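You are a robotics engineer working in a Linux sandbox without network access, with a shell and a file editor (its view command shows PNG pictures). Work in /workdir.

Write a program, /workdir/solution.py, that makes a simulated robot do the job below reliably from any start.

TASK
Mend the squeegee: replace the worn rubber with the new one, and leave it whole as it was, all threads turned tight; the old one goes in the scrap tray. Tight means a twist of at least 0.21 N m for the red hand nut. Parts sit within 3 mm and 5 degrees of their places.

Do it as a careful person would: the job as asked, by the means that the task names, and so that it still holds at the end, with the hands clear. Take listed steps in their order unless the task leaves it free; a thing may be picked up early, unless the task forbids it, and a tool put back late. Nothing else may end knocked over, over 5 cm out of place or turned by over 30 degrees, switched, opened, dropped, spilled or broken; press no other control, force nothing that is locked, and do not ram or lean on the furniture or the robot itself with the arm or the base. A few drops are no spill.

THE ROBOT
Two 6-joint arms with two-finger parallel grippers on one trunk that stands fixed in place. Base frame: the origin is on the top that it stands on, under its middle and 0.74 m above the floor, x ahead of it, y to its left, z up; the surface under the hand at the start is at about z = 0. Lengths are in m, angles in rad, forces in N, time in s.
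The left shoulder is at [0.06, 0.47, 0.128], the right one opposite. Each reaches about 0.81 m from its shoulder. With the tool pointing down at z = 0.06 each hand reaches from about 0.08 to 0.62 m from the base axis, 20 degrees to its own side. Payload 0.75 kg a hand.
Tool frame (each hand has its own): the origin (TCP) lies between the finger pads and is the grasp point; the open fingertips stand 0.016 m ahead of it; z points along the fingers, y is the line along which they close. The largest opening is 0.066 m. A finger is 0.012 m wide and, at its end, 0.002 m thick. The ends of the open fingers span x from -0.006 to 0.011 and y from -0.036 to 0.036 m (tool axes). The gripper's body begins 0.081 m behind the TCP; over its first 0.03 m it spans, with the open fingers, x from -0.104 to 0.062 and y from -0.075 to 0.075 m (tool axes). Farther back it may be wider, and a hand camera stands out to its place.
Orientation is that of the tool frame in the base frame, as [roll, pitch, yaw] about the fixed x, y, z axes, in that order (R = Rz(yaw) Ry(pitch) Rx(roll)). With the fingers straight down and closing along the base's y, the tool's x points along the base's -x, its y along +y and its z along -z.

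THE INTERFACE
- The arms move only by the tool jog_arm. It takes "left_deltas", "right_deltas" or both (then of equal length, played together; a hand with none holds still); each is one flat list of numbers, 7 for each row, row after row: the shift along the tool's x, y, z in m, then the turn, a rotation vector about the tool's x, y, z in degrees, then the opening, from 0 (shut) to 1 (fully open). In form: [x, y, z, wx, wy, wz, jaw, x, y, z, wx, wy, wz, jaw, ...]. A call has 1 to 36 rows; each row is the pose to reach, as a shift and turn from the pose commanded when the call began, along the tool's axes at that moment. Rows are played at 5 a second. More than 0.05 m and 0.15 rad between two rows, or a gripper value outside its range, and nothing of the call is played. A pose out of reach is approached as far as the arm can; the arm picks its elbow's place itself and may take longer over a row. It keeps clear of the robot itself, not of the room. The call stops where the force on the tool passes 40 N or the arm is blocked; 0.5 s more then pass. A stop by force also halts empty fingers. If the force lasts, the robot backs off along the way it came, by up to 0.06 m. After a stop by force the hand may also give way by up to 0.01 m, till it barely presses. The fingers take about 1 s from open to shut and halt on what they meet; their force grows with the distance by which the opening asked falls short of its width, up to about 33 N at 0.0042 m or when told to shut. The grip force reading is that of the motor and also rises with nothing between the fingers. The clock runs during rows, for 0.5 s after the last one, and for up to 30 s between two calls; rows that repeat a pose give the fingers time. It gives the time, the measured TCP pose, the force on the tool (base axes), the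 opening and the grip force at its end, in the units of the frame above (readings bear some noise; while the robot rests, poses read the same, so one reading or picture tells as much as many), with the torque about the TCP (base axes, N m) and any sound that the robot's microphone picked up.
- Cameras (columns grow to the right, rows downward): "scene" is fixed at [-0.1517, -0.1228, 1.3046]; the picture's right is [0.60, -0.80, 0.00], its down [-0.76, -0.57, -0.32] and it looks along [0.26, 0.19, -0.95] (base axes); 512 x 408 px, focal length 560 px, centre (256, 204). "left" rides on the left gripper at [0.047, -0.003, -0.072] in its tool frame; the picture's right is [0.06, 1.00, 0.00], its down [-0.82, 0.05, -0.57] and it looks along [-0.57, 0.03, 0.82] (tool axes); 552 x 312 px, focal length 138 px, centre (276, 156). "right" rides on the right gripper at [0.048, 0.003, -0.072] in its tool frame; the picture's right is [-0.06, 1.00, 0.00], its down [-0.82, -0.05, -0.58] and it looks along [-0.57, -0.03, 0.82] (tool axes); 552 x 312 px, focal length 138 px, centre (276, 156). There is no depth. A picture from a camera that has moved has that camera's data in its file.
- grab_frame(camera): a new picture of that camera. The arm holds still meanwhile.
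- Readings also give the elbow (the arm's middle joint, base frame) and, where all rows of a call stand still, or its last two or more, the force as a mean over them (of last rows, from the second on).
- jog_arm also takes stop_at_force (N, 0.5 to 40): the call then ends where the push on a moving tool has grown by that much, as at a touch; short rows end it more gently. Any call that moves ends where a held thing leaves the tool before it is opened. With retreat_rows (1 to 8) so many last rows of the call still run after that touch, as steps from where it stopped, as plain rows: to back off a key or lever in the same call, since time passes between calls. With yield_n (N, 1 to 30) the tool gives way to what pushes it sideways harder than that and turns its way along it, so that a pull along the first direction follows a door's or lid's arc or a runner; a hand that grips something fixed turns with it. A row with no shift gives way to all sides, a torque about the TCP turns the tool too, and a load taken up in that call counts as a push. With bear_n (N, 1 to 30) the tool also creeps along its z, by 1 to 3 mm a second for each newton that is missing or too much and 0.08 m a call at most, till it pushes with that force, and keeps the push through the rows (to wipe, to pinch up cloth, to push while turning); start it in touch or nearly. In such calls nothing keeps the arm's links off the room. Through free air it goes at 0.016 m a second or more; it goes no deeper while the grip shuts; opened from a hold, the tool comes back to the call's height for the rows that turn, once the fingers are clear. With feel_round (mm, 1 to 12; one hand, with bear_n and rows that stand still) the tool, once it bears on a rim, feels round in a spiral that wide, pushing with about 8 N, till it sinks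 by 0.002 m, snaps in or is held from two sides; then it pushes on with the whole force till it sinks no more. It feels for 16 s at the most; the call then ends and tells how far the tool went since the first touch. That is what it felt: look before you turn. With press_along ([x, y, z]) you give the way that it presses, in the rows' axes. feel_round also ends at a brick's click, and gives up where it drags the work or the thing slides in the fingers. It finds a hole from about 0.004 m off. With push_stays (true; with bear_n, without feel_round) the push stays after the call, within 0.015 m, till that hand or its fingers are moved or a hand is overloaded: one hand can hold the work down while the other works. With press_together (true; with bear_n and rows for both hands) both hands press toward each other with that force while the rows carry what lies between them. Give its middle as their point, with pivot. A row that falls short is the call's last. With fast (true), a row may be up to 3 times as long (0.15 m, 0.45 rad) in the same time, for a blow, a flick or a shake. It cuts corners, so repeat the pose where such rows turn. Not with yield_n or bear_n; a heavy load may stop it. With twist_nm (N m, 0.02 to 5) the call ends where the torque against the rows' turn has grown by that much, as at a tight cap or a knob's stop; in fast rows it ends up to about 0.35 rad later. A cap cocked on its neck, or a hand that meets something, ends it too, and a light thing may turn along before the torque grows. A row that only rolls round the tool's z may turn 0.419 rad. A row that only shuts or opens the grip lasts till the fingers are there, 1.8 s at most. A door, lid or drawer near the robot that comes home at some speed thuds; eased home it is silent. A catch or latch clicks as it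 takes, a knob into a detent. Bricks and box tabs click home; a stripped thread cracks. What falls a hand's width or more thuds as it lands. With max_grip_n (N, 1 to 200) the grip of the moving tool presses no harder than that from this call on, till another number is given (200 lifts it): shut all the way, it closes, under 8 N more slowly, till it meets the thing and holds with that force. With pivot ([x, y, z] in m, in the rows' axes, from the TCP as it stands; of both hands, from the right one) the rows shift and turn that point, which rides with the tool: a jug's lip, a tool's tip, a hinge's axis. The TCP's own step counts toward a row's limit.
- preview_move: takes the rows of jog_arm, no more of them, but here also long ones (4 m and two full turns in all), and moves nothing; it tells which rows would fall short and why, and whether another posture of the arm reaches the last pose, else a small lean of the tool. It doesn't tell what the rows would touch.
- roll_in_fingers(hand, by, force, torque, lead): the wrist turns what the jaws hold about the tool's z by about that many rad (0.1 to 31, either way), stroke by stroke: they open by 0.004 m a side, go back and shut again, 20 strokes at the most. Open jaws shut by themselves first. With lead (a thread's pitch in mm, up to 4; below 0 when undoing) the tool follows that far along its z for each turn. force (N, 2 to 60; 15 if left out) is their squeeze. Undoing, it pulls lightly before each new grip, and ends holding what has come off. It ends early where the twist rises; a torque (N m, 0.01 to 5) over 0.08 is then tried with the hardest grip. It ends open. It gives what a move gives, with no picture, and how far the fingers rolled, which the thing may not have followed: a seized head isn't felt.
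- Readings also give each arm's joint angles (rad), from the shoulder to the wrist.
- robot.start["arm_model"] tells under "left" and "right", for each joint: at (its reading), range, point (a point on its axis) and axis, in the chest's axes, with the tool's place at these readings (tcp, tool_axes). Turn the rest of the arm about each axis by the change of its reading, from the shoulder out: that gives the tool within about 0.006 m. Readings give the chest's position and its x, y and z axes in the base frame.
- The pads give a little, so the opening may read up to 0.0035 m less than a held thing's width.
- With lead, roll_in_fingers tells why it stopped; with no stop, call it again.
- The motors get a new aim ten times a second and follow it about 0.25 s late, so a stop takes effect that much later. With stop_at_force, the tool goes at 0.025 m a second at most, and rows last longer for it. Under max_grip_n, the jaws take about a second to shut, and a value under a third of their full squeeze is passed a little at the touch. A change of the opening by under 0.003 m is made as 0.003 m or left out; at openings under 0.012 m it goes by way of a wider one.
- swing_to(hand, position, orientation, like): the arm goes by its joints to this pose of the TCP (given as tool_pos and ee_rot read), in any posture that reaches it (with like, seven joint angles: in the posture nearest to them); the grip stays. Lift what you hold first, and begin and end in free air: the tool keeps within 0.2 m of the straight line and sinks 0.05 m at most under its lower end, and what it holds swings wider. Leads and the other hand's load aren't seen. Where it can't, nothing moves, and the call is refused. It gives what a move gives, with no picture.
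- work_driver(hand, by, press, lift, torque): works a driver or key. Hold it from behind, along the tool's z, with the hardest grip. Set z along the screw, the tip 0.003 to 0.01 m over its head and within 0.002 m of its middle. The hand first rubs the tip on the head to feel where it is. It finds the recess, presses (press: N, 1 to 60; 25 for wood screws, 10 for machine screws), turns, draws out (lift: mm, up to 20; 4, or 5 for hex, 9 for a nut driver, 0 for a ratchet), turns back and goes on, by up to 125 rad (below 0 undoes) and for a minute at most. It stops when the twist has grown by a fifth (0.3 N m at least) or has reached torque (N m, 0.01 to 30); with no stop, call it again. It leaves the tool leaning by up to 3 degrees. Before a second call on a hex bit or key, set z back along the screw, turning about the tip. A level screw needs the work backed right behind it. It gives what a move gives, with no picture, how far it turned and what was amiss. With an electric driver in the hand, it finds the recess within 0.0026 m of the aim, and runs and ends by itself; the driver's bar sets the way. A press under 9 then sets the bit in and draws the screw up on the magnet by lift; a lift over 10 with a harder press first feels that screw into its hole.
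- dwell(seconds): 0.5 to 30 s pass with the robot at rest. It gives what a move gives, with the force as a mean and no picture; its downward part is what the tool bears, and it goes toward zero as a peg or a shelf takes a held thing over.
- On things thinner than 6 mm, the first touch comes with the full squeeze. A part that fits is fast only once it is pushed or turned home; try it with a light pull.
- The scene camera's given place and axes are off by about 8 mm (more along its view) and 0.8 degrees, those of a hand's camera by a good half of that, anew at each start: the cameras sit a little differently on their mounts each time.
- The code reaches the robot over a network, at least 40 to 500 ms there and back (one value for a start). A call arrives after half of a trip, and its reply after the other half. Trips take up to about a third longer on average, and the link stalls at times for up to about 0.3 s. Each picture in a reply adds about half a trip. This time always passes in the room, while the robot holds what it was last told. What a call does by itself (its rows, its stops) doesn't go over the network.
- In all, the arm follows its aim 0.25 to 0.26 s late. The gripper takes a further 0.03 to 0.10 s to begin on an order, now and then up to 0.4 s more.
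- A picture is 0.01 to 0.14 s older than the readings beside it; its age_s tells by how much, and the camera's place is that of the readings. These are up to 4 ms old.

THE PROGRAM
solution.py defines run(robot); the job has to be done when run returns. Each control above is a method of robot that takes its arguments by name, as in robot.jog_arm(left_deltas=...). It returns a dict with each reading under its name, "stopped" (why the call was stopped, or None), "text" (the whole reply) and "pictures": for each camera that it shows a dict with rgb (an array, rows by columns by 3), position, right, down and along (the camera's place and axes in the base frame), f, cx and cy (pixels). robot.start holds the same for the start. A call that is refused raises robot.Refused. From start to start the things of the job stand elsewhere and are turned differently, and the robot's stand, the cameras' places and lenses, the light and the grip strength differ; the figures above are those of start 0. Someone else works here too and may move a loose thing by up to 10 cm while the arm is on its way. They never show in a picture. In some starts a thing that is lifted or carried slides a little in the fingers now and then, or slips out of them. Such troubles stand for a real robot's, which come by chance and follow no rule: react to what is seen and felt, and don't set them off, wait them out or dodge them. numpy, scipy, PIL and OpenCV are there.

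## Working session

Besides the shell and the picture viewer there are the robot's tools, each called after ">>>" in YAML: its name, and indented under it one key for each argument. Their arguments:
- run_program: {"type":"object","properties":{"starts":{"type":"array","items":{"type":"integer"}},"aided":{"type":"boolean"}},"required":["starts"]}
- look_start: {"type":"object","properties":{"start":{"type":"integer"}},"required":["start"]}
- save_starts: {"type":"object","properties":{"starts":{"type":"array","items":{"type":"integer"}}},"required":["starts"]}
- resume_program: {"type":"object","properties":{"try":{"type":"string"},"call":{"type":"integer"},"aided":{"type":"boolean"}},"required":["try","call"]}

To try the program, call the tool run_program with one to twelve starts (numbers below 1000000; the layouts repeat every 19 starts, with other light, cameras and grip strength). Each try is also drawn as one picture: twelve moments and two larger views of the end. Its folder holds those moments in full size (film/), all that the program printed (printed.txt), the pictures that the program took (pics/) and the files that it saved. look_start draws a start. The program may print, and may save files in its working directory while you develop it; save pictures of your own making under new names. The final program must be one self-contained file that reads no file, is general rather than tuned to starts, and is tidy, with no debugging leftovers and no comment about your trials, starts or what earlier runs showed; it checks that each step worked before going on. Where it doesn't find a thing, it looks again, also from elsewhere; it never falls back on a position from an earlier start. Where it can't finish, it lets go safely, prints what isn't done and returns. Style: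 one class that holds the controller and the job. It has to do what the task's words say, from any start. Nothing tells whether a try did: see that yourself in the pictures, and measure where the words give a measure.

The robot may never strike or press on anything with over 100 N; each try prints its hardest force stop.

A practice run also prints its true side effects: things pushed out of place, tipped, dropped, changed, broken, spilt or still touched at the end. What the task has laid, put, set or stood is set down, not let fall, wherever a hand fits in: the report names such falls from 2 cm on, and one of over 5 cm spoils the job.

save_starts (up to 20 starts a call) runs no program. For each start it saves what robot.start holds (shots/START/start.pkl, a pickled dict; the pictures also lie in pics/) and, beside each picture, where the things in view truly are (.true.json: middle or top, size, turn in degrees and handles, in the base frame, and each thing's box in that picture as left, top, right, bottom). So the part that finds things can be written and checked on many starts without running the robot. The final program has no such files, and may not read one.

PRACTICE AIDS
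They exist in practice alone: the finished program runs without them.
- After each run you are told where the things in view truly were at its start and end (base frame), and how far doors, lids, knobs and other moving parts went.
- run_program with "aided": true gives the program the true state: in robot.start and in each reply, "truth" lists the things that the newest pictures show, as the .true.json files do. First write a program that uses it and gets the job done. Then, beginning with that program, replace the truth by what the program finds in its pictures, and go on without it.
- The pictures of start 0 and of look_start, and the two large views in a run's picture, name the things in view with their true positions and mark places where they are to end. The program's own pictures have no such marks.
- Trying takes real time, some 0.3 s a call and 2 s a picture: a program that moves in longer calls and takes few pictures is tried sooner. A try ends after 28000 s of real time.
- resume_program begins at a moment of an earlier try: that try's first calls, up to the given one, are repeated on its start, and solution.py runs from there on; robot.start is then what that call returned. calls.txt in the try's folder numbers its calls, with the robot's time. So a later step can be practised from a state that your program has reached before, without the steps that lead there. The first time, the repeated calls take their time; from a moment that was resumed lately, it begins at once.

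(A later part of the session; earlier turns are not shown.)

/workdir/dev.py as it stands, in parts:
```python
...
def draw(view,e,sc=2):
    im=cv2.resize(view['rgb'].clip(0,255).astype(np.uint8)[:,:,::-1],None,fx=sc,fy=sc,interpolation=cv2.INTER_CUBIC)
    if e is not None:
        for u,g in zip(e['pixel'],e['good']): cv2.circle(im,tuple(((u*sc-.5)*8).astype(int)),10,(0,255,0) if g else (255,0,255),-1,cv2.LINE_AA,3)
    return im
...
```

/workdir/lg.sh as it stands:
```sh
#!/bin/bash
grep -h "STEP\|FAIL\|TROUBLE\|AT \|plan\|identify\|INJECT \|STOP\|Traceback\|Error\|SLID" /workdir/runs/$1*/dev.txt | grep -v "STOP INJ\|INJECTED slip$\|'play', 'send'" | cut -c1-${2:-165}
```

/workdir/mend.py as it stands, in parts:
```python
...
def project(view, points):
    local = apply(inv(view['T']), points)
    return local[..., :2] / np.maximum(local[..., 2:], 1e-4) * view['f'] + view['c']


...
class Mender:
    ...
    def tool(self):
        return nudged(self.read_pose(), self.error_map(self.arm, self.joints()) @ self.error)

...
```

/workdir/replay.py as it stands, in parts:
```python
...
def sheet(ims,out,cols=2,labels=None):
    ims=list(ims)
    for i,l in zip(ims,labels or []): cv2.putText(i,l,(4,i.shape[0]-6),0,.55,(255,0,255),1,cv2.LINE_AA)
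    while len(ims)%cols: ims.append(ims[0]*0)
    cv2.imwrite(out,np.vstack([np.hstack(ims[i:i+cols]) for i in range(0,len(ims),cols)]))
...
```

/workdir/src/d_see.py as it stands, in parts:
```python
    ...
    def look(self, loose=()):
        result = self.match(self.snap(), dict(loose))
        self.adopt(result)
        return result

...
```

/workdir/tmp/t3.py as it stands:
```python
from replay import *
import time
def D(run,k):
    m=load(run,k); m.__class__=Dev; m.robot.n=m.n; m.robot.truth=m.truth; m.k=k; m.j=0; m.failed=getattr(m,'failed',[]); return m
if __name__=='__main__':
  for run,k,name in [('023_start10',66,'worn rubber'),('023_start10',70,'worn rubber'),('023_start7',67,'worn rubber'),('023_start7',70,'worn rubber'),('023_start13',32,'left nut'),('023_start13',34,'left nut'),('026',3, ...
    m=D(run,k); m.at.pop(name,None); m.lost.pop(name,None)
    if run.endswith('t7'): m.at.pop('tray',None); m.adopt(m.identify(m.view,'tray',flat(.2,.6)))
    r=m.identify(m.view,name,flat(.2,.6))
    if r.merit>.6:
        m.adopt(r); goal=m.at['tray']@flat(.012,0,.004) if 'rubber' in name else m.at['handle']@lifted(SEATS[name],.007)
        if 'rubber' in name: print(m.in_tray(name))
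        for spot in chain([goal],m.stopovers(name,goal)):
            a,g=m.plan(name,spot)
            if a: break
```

```bash
cd /workdir && ./lg.sh 034_start203 190 | awk '/INJECT new/{c=0;p=1} p&&c++<22'; echo; ./lg.sh 034_start207 170 | awk '/INJECT /{c=0;p=1} p&&c++<16'; echo; ./lg.sh 034_start205 170 | awk '/INJECT worn/{c=0;p=1} p&&c++<22'
```

```text
INJECT new rubber #436 at [276.3  -6.3  73.6] width 0.0099
TROUBLE put on new rubber: the new rubber slipped out of the fingers
#438 t=705 STEP put_on new rubber
  #442 v097 l identify new rubber merit 0.30 (0.50/0.22) fits 9 4s [273.9   1.2  31.6] yaw 0 tilt 19 | true [268.  -1.  41.] yaw 0 tilt 58
  #444 v098 l identify new rubber merit 0.70 (0.81/0.71) fits 16 6s [274.1   0.   39.6] yaw -0 tilt 60 | true [268.  -1.  41.] yaw 0 tilt 58
  AT new rubber [274.1   0.   39.6] yaw -0 tilt 60 | true [268.  -1.  41.] yaw 0 tilt 58
  #446 v099 l identify new rubber merit 0.75 (0.82/0.79) fits 13 6s [274.   -0.9  39.5] yaw -0 tilt 59 | true [268.  -1.  41.] yaw 0 tilt 58
  AT new rubber [274.   -0.9  39.5] yaw -0 tilt 59 | true [268.  -1.  41.] yaw 0 tilt 58
  plan new rubber to [285.9  -0.5  20. ] tilt 0 None 0.0s
  plan new rubber to [ 280. -320.    0.] tilt 0 None 0.0s
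  plan new rubber to [220.  40.   0.] tilt 0 None 0.0s
  #446 plan SHOVE new rubber
  #459 STOP stopped in row 2 (right hand): the force on the tool passed its limit at 41 N (the readings are from after the
TROUBLE put on new rubber: stopped in row 2 (right hand): the force on the tool passed its limit at 41 N (the readings are from after the stop); the commanded pose is now the measured one
#461 t=754 STEP put_on new rubber
  #466 v101 r identify new rubber merit 0.89 (0.95/0.95) fits 12 5s [255.5  -7.5  34.4] yaw 20 tilt 54 | true [250.  -7.  35.] yaw 20 tilt 53
  #468 v102 r identify new rubber merit 0.90 (0.97/0.95) fits 3 1s [255.4  -6.8  33.8] yaw 20 tilt 54 | true [250.  -7.  35.] yaw 20 tilt 53
  AT new rubber [255.4  -6.8  33.8] yaw 20 tilt 54 | true [250.  -7.  35.] yaw 20 tilt 53
  plan new rubber to [286.3  -0.6  20. ] tilt 0 None 0.0s
  plan new rubber to [ 280. -320.    0.] tilt 0 None 0.0s
  plan new rubber to [220.  40.   0.] tilt 0 None 0.0s
  #468 plan SHOVE new rubber

INJECT left nut #134 at [209.1  17.8  90.4] width 0.0
TROUBLE take off left nut: the left nut slipped out of the fingers
#136 t=230 STEP take_off left nut
  #140 v031 l identify left nut merit 0.25 (0.29/0.21) fits 6 2s [ 37.8 -33.4   8. ] yaw -0 tilt 0 | true [ 50. -31.  15.] yaw 113 tilt 90
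  #142 v032 l identify left nut merit 0.03 (0.11/0.07) fits 8 2s [194.9 -22.   37. ] yaw -0 tilt 5 | true [ 230. -104.   49.] yaw 0 tilt 0
  #144 v033 l identify left nut merit 0.43 (0.45/0.40) fits 8 2s [ 42.9 -47.2   8. ] yaw 0 tilt 180 | true [ 50. -31.  15.] yaw 113 tilt 90
  #147 v034 r identify left nut merit 0.86 (0.92/0.92) fits 18 3s [ 46.6 -31.4  14.8] yaw -67 tilt 87 | true [ 50. -31.  15.] yaw 113 tilt 90
  #150 v035 r identify left nut merit 0.85 (0.91/0.90) fits 3 1s [ 46.8 -31.9  15.2] yaw -67 tilt 88 | true [ 50. -31.  15.] yaw 113 tilt 90
  AT left nut [ 46.8 -31.9  15.2] yaw -67 tilt 88 | true [ 50. -31.  15.] yaw 113 tilt 90
  #152 v036 r identify left nut merit 0.83 (0.89/0.89) fits 3 2s [ 47.  -32.1  15.5] yaw -68 tilt 89 | true [ 50. -31.  15.] yaw 113 tilt 90
  AT left nut [ 47.  -32.1  15.5] yaw -68 tilt 89 | true [ 50. -31.  15.] yaw 113 tilt 90
  plan left nut to [120.  60.   0.] tilt 0 right tip [ 3.7 -0.   7.2] yaw -68 lean 44 1.5s
  #167 t=288 FAIL ['take_off', 'fetch', 'pick'] 
TROUBLE take off left nut: the fingers met something beside the left nut
#168 t=289 STEP take_off left nut
  #173 v039 r identify left nut merit 0.83 (0.90/0.89) fits 3 1s [ 47.2 -31.8  16. ] yaw -68 tilt 88 | true [ 50. -31.  15.] yaw 113 tilt 90

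INJECT worn rubber #317 at [258.4 258.4  91.8] width 0.0
TROUBLE scrap worn rubber: the worn rubber slipped out of the fingers
#319 t=528 STEP scrap worn rubber
  #322 v074 l identify tray merit 0.79 (0.87/0.71) fits 2 2s [259.1 288.5  15. ] yaw 17 tilt 0 | true [257. 283.  15.] yaw 18 tilt 0
  AT tray [259.1 288.5  15. ] yaw 17 tilt 0 | true [257. 283.  15.] yaw 18 tilt 0
  #324 v075 l identify worn rubber merit 0.84 (0.93/0.88) fits 6 4s [263.5 203.5  29.7] yaw 9 tilt 11 | true [262. 198.  27.] yaw 10 tilt 11
  #326 v076 l identify worn rubber merit 0.76 (0.88/0.76) fits 3 1s [263.3 203.7  30.7] yaw 8 tilt 12 | true [262. 198.  27.] yaw 10 tilt 11
  AT worn rubber [263.3 203.7  30.7] yaw 8 tilt 12 | true [262. 198.  27.] yaw 10 tilt 11
  #328 v077 l identify worn rubber merit 0.78 (0.88/0.80) fits 3 2s [263.3 203.8  31. ] yaw 9 tilt 12 | true [262. 198.  27.] yaw 10 tilt 11
  AT worn rubber [263.3 203.8  31. ] yaw 9 tilt 12 | true [262. 198.  27.] yaw 10 tilt 11
  plan worn rubber to [271. 292.   4.] tilt 0 left tip [-12. -25.   2.] yaw -81 lean -12 0.4s
  #349 t=576 FAIL ['scrap', 'put'] 
TROUBLE scrap worn rubber: the tray is not where it was
#377 t=612 STEP scrap worn rubber
  #381 v083 l identify tray merit 0.87 (0.87/0.86) fits 3 5s [275.3 286.9  15. ] yaw 8 tilt 0 | true [273. 281.  15.] yaw 8 tilt 0
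  AT tray [275.3 286.9  15. ] yaw 8 tilt 0 | true [273. 281.  15.] yaw 8 tilt 0
  #383 v084 l identify worn rubber merit 0.87 (0.93/0.93) fits 3 1s [ 48.4 240.1   6.2] yaw 179 tilt 1 | true [ 48. 232.   5.] yaw 0 tilt 0
  AT worn rubber [ 48.4 240.1   6.2] yaw 179 tilt 1 | true [ 48. 232.   5.] yaw 0 tilt 0
  #385 v085 l identify worn rubber merit 0.93 (0.93/0.93) fits 3 1s [ 48.2 240.    6. ] yaw 179 tilt 1 | true [ 48. 232.   5.] yaw 0 tilt 0
  AT worn rubber [ 48.2 240.    6. ] yaw 179 tilt 1 | true [ 48. 232.   5.] yaw 0 tilt 0
  plan worn rubber to [287.2 288.5   4. ] tilt 0 left tip [-12.  -0.   2.] yaw -91 lean 0 0.1s
  #423 v092 l identify tray merit 0.89 (0.90/0.88) fits 2 2s [275.5 286.7  15. ] yaw 7 tilt 0 | true [274. 281.  15.] yaw 8 tilt 0
```

View /workdir/runs/034_start203/film.png

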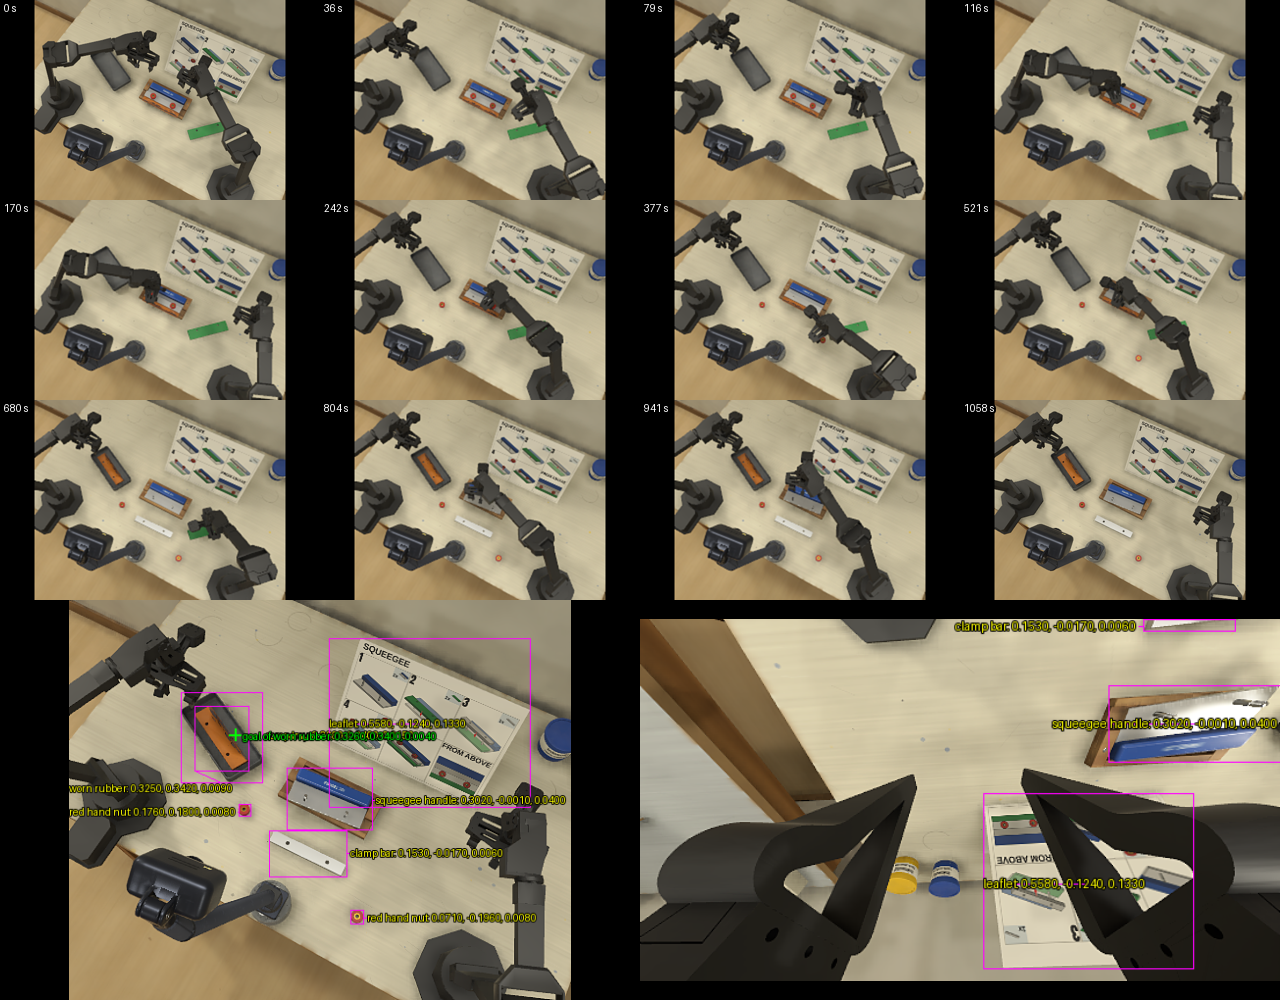

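```bash
cd /workdir && python3 replay.py 1.2 2 034_start203:{98,100,102,103}:raw 034_start207:{35,38}:raw; ./lg.sh 034_start203 170 | awk '/#468 plan SHOVE/{c=0;p=1} p&&c++<12'; grep -A16 "^#447 " runs/034_start203/trace.txt | cut -c1-150
```

```text
  #468 plan SHOVE new rubber
  #490 v104 r identify new rubber merit 0.06 (0.10/0.01) fits 7 3s [274.   -0.4  24.5] yaw 0 tilt 0 | true [-1456. -1900.  -724.] yaw 157 tilt 173
  #490 t=804 FAIL ['put_on', 'fetch', 'find', 'find', 'regard', 'lookout', 'travel', 'step', 'posture'] 
TROUBLE put on new rubber: a pose is beyond the joints
#490 t=804 STEP put_on new rubber
  #492 v105 r identify new rubber merit 0.16 (0.22/0.21) fits 7 5s [256.8  -7.   34.5] yaw 18 tilt 55 | true [-1456. -1900.  -724.] yaw 157 tilt 173
  #494 v106 r identify new rubber merit 0.22 (0.29/0.28) fits 7 4s [278.6   0.4  53.4] yaw 1 tilt 5 | true [-1456. -1900.  -724.] yaw 157 tilt 173
  #496 v107 r identify new rubber merit 0.15 (0.23/0.20) fits 7 3s [273.6  -4.3  43. ] yaw 0 tilt 17 | true [-1456. -1900.  -724.] yaw 157 tilt 173
  #500 v108 l identify new rubber merit 0.11 (0.22/0.13) fits 7 5s [267.4  -3.1  42.3] yaw 4 tilt 22 | true [-1456. -1900.  -724.] yaw 157 tilt 173
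  #503 v109 r identify new rubber merit 0.06 (0.12/0.12) fits 3 4s [254.1  -7.5  33.1] yaw -161 tilt 56 | true [-1456. -1900.  -724.] yaw 157 tilt 173
  #506 v110 l identify new rubber merit 0.07 (0.15/0.12) fits 3 6s [256.3  -6.3  33.7] yaw 19 tilt 54 | true [-1456. -1900.  -724.] yaw 157 tilt 173
  #509 v111 r identify new rubber merit -0.02 (0.05/0.04) fits 3 4s [255.7  -7.3  33.8] yaw -160 tilt 54 | true [-1456. -1900.  -724.] yaw 157 tilt 173
#447 t=735.9 l step<travel<park rows 16 [ 41.  369.8 -67.6] [-1.   3.  -3.2] jaw 1.00 -> [279.4 386.9 250. ] [177.   -0.1 175.3] F[5.0, -4.1, 3.4] M[0
#448 t=740.3 r step<travel<shove rows 19 [ -4.9 266.8 167.6] [  3.6   2.9 -91.2] jaw 0.33 -> [ 273.6 -129.6   85.1] [178.4  -5.2 -89. ] F[-5.0, -8.0, 
#449 t=741.9 r jaws<shove<fetch rows 3 [0. 0. 0.] [0. 0. 0.] jaw 0.00 -> [ 273.4 -128.7   84.6] [178.3  -5.  -88.6] F[-4.7, -7.4, 0.1] M[-0.1, 0.02, -
#451 t=743.5 r step<settle<shove rows 2 [-2.5 -4.5 13.8] [ 0.  -1.2  0.9] jaw 0.00 -> [ 277.6 -123.2   75.3] [178.8  -3.4 -89. ] F[-1.0, 1.1, 3.1] M[-
#452 t=744.5 r step<settle<shove rows 2 [-0.2  2.4  1.6] [ 0.2  0.3 -0.5] jaw 0.00 -> [ 277.4 -124.6   72.8] [178.8  -3.7 -89. ] F[1.4, 1.0, 4.2] M[-0
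#453 t=745.5 r step<sink<shove rows 2 [-0.1  0.4  5.8] [-0.   0.1 -0. ] jaw 0.00 -> [ 277.3 -124.8   66.6] [178.9  -3.6 -89.1] F[1.0, 0.4, 3.3] M[-0.0
#454 t=746.5 r step<sink<shove rows 2 [-0.6  0.2  6.1] [ 0.1  0.  -0.2] jaw 0.00 -> [ 277.3 -123.7   60.3] [179.   -3.8 -88.9] F[1.9, 0.6, 4.6] M[-0.1
#455 t=747.4 r step<sink<shove rows 2 [ 2.3 -1.9  7.5] [-0.4  0.1  0. ] jaw 0.00 -> [ 276.  -125.3   52. ] [178.9  -3.8 -88.8] F[0.1, 2.3, 3.1] M[-0.1
#456 t=748.4 r step<shove<fetch rows 2 [-13.5   0.9  -2.3] [ 0.2 -0.2  0.1] jaw 0.00 -> [ 278.8 -120.4   51.1] [178.6  -4.5 -89.2] F[-4.2, -12.2, 1.3]
#457 t=749.4 r step<shove<fetch rows 2 [-14.8   1.7  -2.9] [ 0.4 -0.7 -0.3] jaw 0.00 -> [ 289.1 -118.7   51.9] [179.3  -5.3 -90.4] F[-2.0, -21.5, 5.6]
#458 t=750.4 r step<shove<fetch rows 2 [-22.6  12.2  -2.9] [-0.2 -1.5 -1.5] jaw 0.00 -> [ 295.7 -116.2   50.9] [179.6  -5.6 -91.4] F[-2.6, -35.7, 8.0]
#459 t=751.3 r step<shove<fetch rows 3 [-29.2  19.3  -4.6] [-0.4 -1.8 -2.4] jaw 0.00 -> [ 298.4 -116.7   48.7] [179.4  -6.6 -91.5] F[6.3, 6.8, 2.0] M[
#460 t=752.7 r jaws<let_go<persist rows 3 [0. 0. 0.] [0. 0. 0.] jaw 0.18 -> [ 299.6 -118.    49.4] [179.6  -6.6 -91.6] F[5.5, 6.7, 1.8] M[-0.12, 0.04,
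#461 t=753.9 r step<rise<let_go rows 3 [  4.2  -0.2 -46.6] [ 0.4 -0.6 -0.1] jaw 0.18 -> [ 296.5 -120.6   89.1] [179.2  -6.6 -91.4] F[0.8, 1.7, -4.8] M
#462 t=754.9 r step<rise<regard rows 2 [  1.2   0.1 -10.2] [0. 0. 0.] jaw 0.18 -> [ 296.9 -120.    99.5] [179.2  -6.6 -91.4] F[0.9, 0.2, -5.0] M[0.05,
#463 t=757.1 r jaws<regard<confirm rows 3 [0. 0. 0.] [0. 0. 0.] jaw 1.00 -> [ 297.4 -119.5   99.7] [179.4  -6.4 -91.4] F[0.9, 1.2, 0.1] M[0.16, 0.0, 0
#464 t=761.8 r step<travel<lookout rows 20 [-90.8  39.5 -66.2] [-1.9 -1.2 90.7] jaw 1.00 -> [262.6 -20.4 165.7] [-176.4   -0.6  177.9] F[-5.0, -13.7, 
```

View /workdir/tmp/v.png

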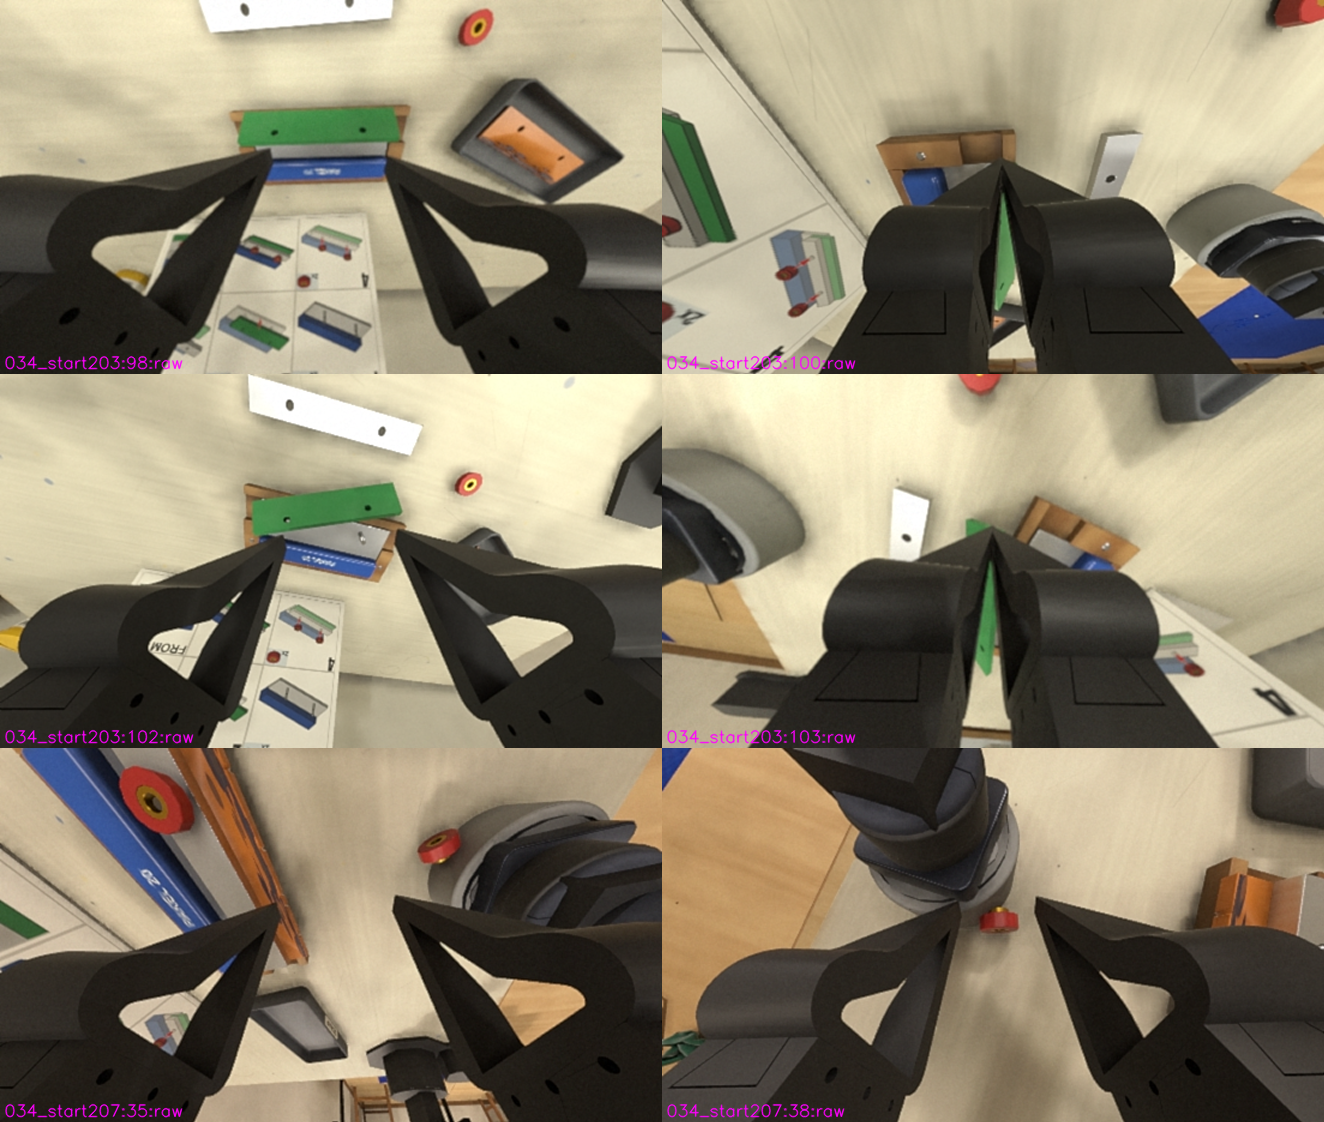

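```bash
cd /workdir && for s in 202 204 208; do echo == $s; grep -h "held thing left\|INJECT \|slipped" runs/034_start$s/dev.txt | cut -c1-120;  for n in $(grep -h "STOP.*held thing left" runs/034_start$s/dev.txt | sed 's/ *#\([0-9]*\) .*/\1/'); do grep -B1 "^#$n " runs/034_start$s/trace.txt | cut -c1-140; done; done; grep -A14 "^#156 " runs/034_start207/trace.txt | cut -c1-175;  ./lg.sh 034_start207 170 | grep "plan "
```

```text
== 202
INJECT left nut #134 at [ 138.5 -118.8   92.2] width 0.0
TROUBLE take off left nut: the left nut slipped out of the fingers
INJECT worn rubber #388 at [241.4   3.3  91.9] width 0.0
TROUBLE scrap worn rubber: the worn rubber slipped out of the fingers
INJECT new rubber #480 at [268.1 -90.3  94.3] width 0.0
TROUBLE put on new rubber: the new rubber slipped out of the fingers
INJECT clamp bar #553 at [203.1 -80.7  99.4] width 0.0
TROUBLE put on clamp bar: the clamp bar slipped out of the fingers
  #581 STOP stopped in row 7 (right hand): the held thing left the tool; the commanded pose is now the measured one
TROUBLE put on clamp bar: the clamp bar slipped out of the fingers
#580 t=1101.8 r step<rise<take rows 4 [ -1.3  -0.8 -75. ] [0. 0. 0.] jaw 0.00 -> [159.6 -78.2  89.2] [-179.5    0.5  -91.2] F[1.1, -0.2, -8.
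#581 t=1104.8 r step<travel<put rows 7 [  13.4 -123.     2.6] [0.3 0.3 1.7] jaw 0.00 -> [278.2 -91.1  98.3] [-179.4    1.8  -92.8] F[-1.6, -
== 204
  #235 STOP stopped in row 2 (right hand): the held thing left the tool; the commanded pose is now the measured one
TROUBLE take off clamp bar: the clamp bar slipped out of the fingers
INJECT clamp bar #277 at [148.9  16.4  29.5] width 0.0
TROUBLE take off clamp bar: the clamp bar slipped out of the fingers
  #369 STOP stopped in row 4 (right hand): the held thing left the tool; the commanded pose is now the measured one
TROUBLE put on new rubber: the new rubber slipped out of the fingers
INJECT left nut #506 at [ 268.3 -224.    90.9] width 0.0
TROUBLE put on left nut: the left nut slipped out of the fingers
#233 t=379.7 r step<take<pick rows 2 [-1.8  2.9 -5.3] [ 0.1 -0.1 -1.2] jaw 0.00 -> [274.1 -86.5  86.3] [179.9   2.6 -90.6] F[0.2, -0.7, -7.8
#235 t=382.3 r step<rise<take rows 2 [-0.2  0.  -5.6] [-0. -0. -0.] jaw 0.00 -> [274.8 -84.5  94.6] [-179.8    3.2  -90.6] F[3.0, 4.8, 1.7] 
#367 t=584.0 r jaws<close_on<pick rows 3 [0. 0. 0.] [0. 0. 0.] jaw 0.00 -> [  61.2 -249.3   17.5] [ 177.2    0.5 -153.7] F[-2.3, -0.2, 5.5] 
#369 t=586.8 r step<rise<take rows 4 [ -2.1   9.4 -83.6] [-2.2 -0.8 -0.4] jaw 0.00 -> [  61.1 -249.1   95.5] [ 176.4    0.8 -153.5] F[0.0, -
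== 208
INJECT clamp bar #240 at [278.1   4.3  75.2] width 0.0
TROUBLE take off clamp bar: the clamp bar slipped out of the fingers
  #280 STOP stopped in row 4 (left hand): the held thing left the tool; the commanded pose is now the measured one
TROUBLE take off clamp bar: the clamp bar slipped out of the fingers
  #306 STOP stopped in row 3 (left hand): the held thing left the tool; the commanded pose is now the measured one
TROUBLE take off clamp bar: the clamp bar slipped out of the fingers
INJECT worn rubber #349 at [267.6 201.6  93.6] width 0.0
TROUBLE scrap worn rubber: the worn rubber slipped out of the fingers
INJECT new rubber #425 at [ 238.2 -119.8   86.7] width 0.0
TROUBLE put on new rubber: the new rubber slipped out of the fingers
#278 t=497.1 l step<take<pick rows 2 [-2.4 -4.8 -2.8] [-0.2  0.1 -0.1] jaw 0.00 -> [284.   -3.9  83.3] [177.1  -1.7  91.1] F[1.5, 0.3, -7.3]
#280 t=500.2 l step<travel<put rows 6 [   4.7 -120.5   -9. ] [ 0.1 -0.5  0.4] jaw 0.00 -> [207.6  -6.2  93.2] [176.5  -0.2  90.7] F[0.5, 0.0
#305 t=550.8 l step<rise<travel rows 2 [ 0.3  0.3 -5.7] [-0.  0. -0.] jaw 0.00 -> [213.2 114.3  88.4] [178.2  -3.1  97.4] F[0.2, 0.3, -8.2] 
#306 t=552.7 l step<travel<put rows 3 [-15.1 -53.1   6.7] [-0.6 -0.3  6.5] jaw 0.00 -> [166.5  92.6  89. ] [177.   -1.7  90.9] F[-0.3, 0.2, 
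  plan left nut to [120.  60.   0.] tilt 0 right tip [ 3.7 -0.   7.2] yaw -68 lean 44 1.5s
  plan left nut to [120.  60.   0.] tilt 0 right tip [3.1 0.  6.7] yaw 112 lean -52 1.9s
  plan left nut to [120.  60.   0.] tilt 0 right tip [4.3 0.1 7.9] yaw -68 lean 35 1.8s
  plan left nut to [120.  60.   0.] tilt 0 right tip [3.2 0.1 6.7] yaw 112 lean -52 2.1s
  plan left nut to [120.  60.   0.] tilt 0 right tip [3.7 0.1 7.2] yaw -68 lean 44 2.5s
  plan left nut to [120.  60.   0.] tilt 0 right tip [3.1 0.1 6.7] yaw 112 lean -52 2.8s
  plan left nut to [120.  60.   0.] tilt 0 right tip [3.7 0.2 7.2] yaw -68 lean 44 2.9s
  plan left nut to [120.  60.   0.] tilt 0 right tip [3.2 0.2 6.8] yaw 112 lean -52 2.7s
  plan left nut to [120.  60.   0.] tilt 0 right tip [3.7 0.2 7.2] yaw -68 lean 44 1.9s
```

```bash
cd /workdir && cat > tmp/t6.py <<'EOF'
import sys; sys.path.insert(0,'/workdir'); sys.path.insert(0,'/workdir/tmp')
from t3 import *
ims=[]
for k in (35,38):
    m=D('034_start207',k); r=m.look(); v=dict(m.view,T=m.tool()@m.arm.mount); im=draw(m.view,None,2)
    a=np.linspace(0,2*np.pi,60)
    for rad,z,c in ((.045,0,(0,0,255)),(.045,.02,(0,255,255)),(.03,.06,(255,0,0)),(.03,.1,(0,255,0))):
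        for u in project(v,np.c_[rad*np.cos(a)-.003,rad*np.sin(a),0*a+z]): cv2.circle(im,tuple((u*2).clip(-9999,9999).astype(int)),1,c,-1)
    ims.append(im[:400,350:])
sheet(ims,'tmp/v.png',2)
EOF
python3 tmp/t6.py; grep "t=28[0-9]\|t=27[5-9]" runs/034_start207/trace.txt | cut -c1-175; grep "#16[0-9] sink" runs/034_start207/dev.txt
```

```text
  #150 v035.1 r <module> [-0.3 -1.  -0.4] [0.3 0.  0. ] crade 0.78/0.67 hande 0.88/0.00 wornr 0.94/0.75 clamr 0.91/0.57 right 0.96/0.95 trayy 0.53/0.52
  #165 v038.1 r <module> [-0.2 -0.1 -0.1] [-0.  -0.   0.1] crade 0.91/0.88 wornr 0.87/0.85 clamr 0.71/0.60 trayy 0.51/0.21 leftt 0.89/0.81
#154 t=275.4 r step<travel<pick rows 18 [38.6  2.7  8.9] [-13.4  17.1  82.1] jaw 1.00 -> [ 55.5 -40.9  94.7] [-176.8  -44.1  108.2] F[2.5, 7.1, -2.9] M[0.03, -0.09, 0.11] w65.
#155 t=276.6 r jaws<pick<fetch rows 3 [0. 0. 0.] [0. 0. 0.] jaw 1.00 -> [ 55.4 -41.   94.7] [-176.8  -44.   108.2] F[2.5, 6.7, -3.4] M[-0.02, -0.05, 0.12] w65.9 q[1.408, 0.037
#157 t=278.7 r jaws<pick<fetch rows 3 [0. 0. 0.] [0. 0. 0.] jaw 0.66 -> [ 55.3 -41.3  94.6] [-176.4  -44.2  107.3] F[1.8, 7.6, -0.3] M[-0.08, 0.0, -0.03] w42.9 q[1.41, 0.035, 
#158 t=280.7 r step<settle<pick rows 10 [-42.1   1.9  40.9] [ 0.4 -1.   0.1] jaw 0.66 -> [ 54.5 -41.9  60.6] [-176.9  -44.3  108.2] F[1.2, 1.6, 3.4] M[-0.01, 0.1, 0.02] w42.9 
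#159 t=281.5 r step<settle<pick rows 3 [-8.2  2.   8.5] [ 0.  -0.1  0.3] jaw 0.66 -> [ 54.5 -42.   60.4] [-176.9  -44.3  108.2] F[0.7, 1.7, 4.4] M[-0.05, 0.08, 0.02] w42.9 q[1
#160 t=282.2 r step<settle<pick rows 3 [-7.7  0.7  8.7] [ 0.1 -0.1  0.2] jaw 0.66 -> [ 54.4 -42.1  60.3] [-176.9  -44.2  108.2] F[1.4, 1.0, 3.5] M[-0.06, 0.09, 0.01] w42.9 q[1
#161 t=283.2 r step<settle<pick rows 4 [-7.6  0.7  8.7] [ 0.2 -0.   0.2] jaw 0.66 -> [ 54.3 -42.3  60.1] [-176.8  -44.2  108.2] F[1.1, 0.3, 3.8] M[-0.03, 0.07, 0.07] w42.9 q[1
#162 t=284.0 r step<settle<pick rows 3 [-7.4  0.9  8.7] [ 0.1 -0.1  0.1] jaw 0.66 -> [ 54.3 -42.6  60. ] [-176.8  -44.2  108.2] F[1.0, 0.6, 3.9] M[-0.05, 0.05, 0.04] w42.9 q[1
#163 t=284.8 r step<settle<pick rows 3 [-7.2  0.9  8.8] [ 0.1 -0.1  0.1] jaw 0.66 -> [ 54.3 -42.6  59.9] [-176.8  -44.2  108.2] F[1.3, 0.6, 3.6] M[-0.06, 0.09, -0.01] w42.9 q[
#164 t=285.5 r step<settle<pick rows 3 [-7.2  0.9  8.7] [ 0.1 -0.1  0.1] jaw 0.66 -> [ 54.2 -42.7  59.7] [-176.8  -44.2  108.2] F[0.7, 0.2, 3.3] M[-0.03, 0.07, 0.01] w42.9 q[1
#166 t=287.1 r step<sink<pick rows 2 [7.6 3.6 4.1] [0.3 0.3 0.4] jaw 0.66 -> [ 54.7 -40.9  57.9] [-176.5  -43.8  108.4] F[-0.2, -18.0, 5.2] M[-0.04, 0.05, 0.21] w43.3 q[1.407,
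#167 t=287.8 r step<sink<pick rows 2 [-8.1 -5.4  4.7] [ 0.4 -0.9 -0.3] jaw 0.66 -> [ 54.6 -40.5  57.4] [-176.3  -43.8  108.1] F[1.7, -17.6, 8.5] M[-0.15, 0.16, 0.26] w43.3 q[1
#168 t=288.6 r step<rise<let_go rows 7 [ 40.4  -2.6 -36.1] [-0.   2.1 -1.2] jaw 0.66 -> [ 54.8 -40.5  57.4] [-176.1  -43.4  108. ] F[1.5, -11.3, 0.8] M[-0.01, 0.01, 0.12] w43.
  #167 sink left 35.4 [ 0.   0.6 35.4] [ 0.6 -0.1  0.4] [1.7, -17.6, 8.5]
```

View /workdir/tmp/v.png

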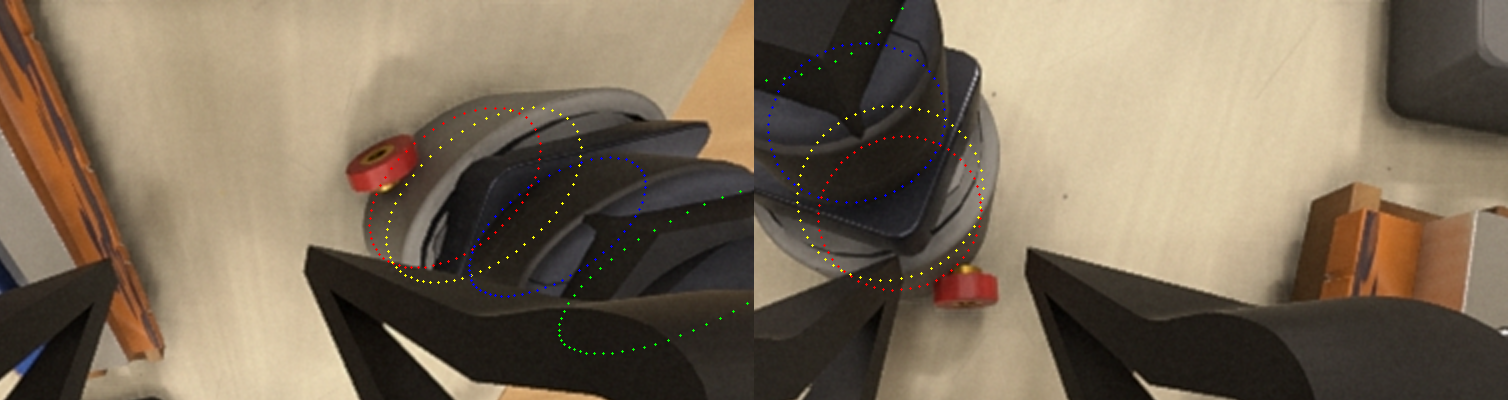

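```bash
cd /workdir && grep -n "opening(\|grips(\|strain(\|stopovers(" src/*.py | cut -c1-170
```

```text
src/c_arm.py:128:        if self.held and not self.grips(self.held):
src/c_arm.py:248:    def grips(self, name):
src/e_job.py:29:    def stopovers(self, name, goal):
src/e_job.py:35:    def strain(self, arm, T, name, shut=False):
src/e_job.py:37:        points = apply(T, skin(0 if shut else self.opening(name)))
src/e_job.py:83:            cost += self.strain(arm, tool, name) if tools else np.inf
src/e_job.py:85:                cost += min(self.strain(arm, T, name) for T in tools if abs(T[2, 1]) < min(abs(U[2, 1]) for U in tools) + .05)
src/e_job.py:107:    def opening(self, name):
src/e_job.py:112:        if not self.grips(name):
src/e_job.py:113:            self.jaws(self.opening(name))
src/e_job.py:140:        self.jaws(self.opening(name) - .006)
src/e_job.py:150:        self.jaws(self.opening(name))
src/e_job.py:180:            options.append((sum(self.strain(arm, tool, name, True) for tool in tools) + 10 * blocked, arm, tools))
src/e_job.py:200:            for spot in chain([goal], self.stopovers(name, goal)):
src/e_job.py:232:        return min(poses, key=lambda T: self.strain(self.arm, T @ grasp, self.held) + 5 * abs((T @ grasp)[2, 1]))
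src/e_job.py:274:        self.jaws(self.opening(nut))
src/e_job.py:316:                        self.jaws(self.opening(nut))
```

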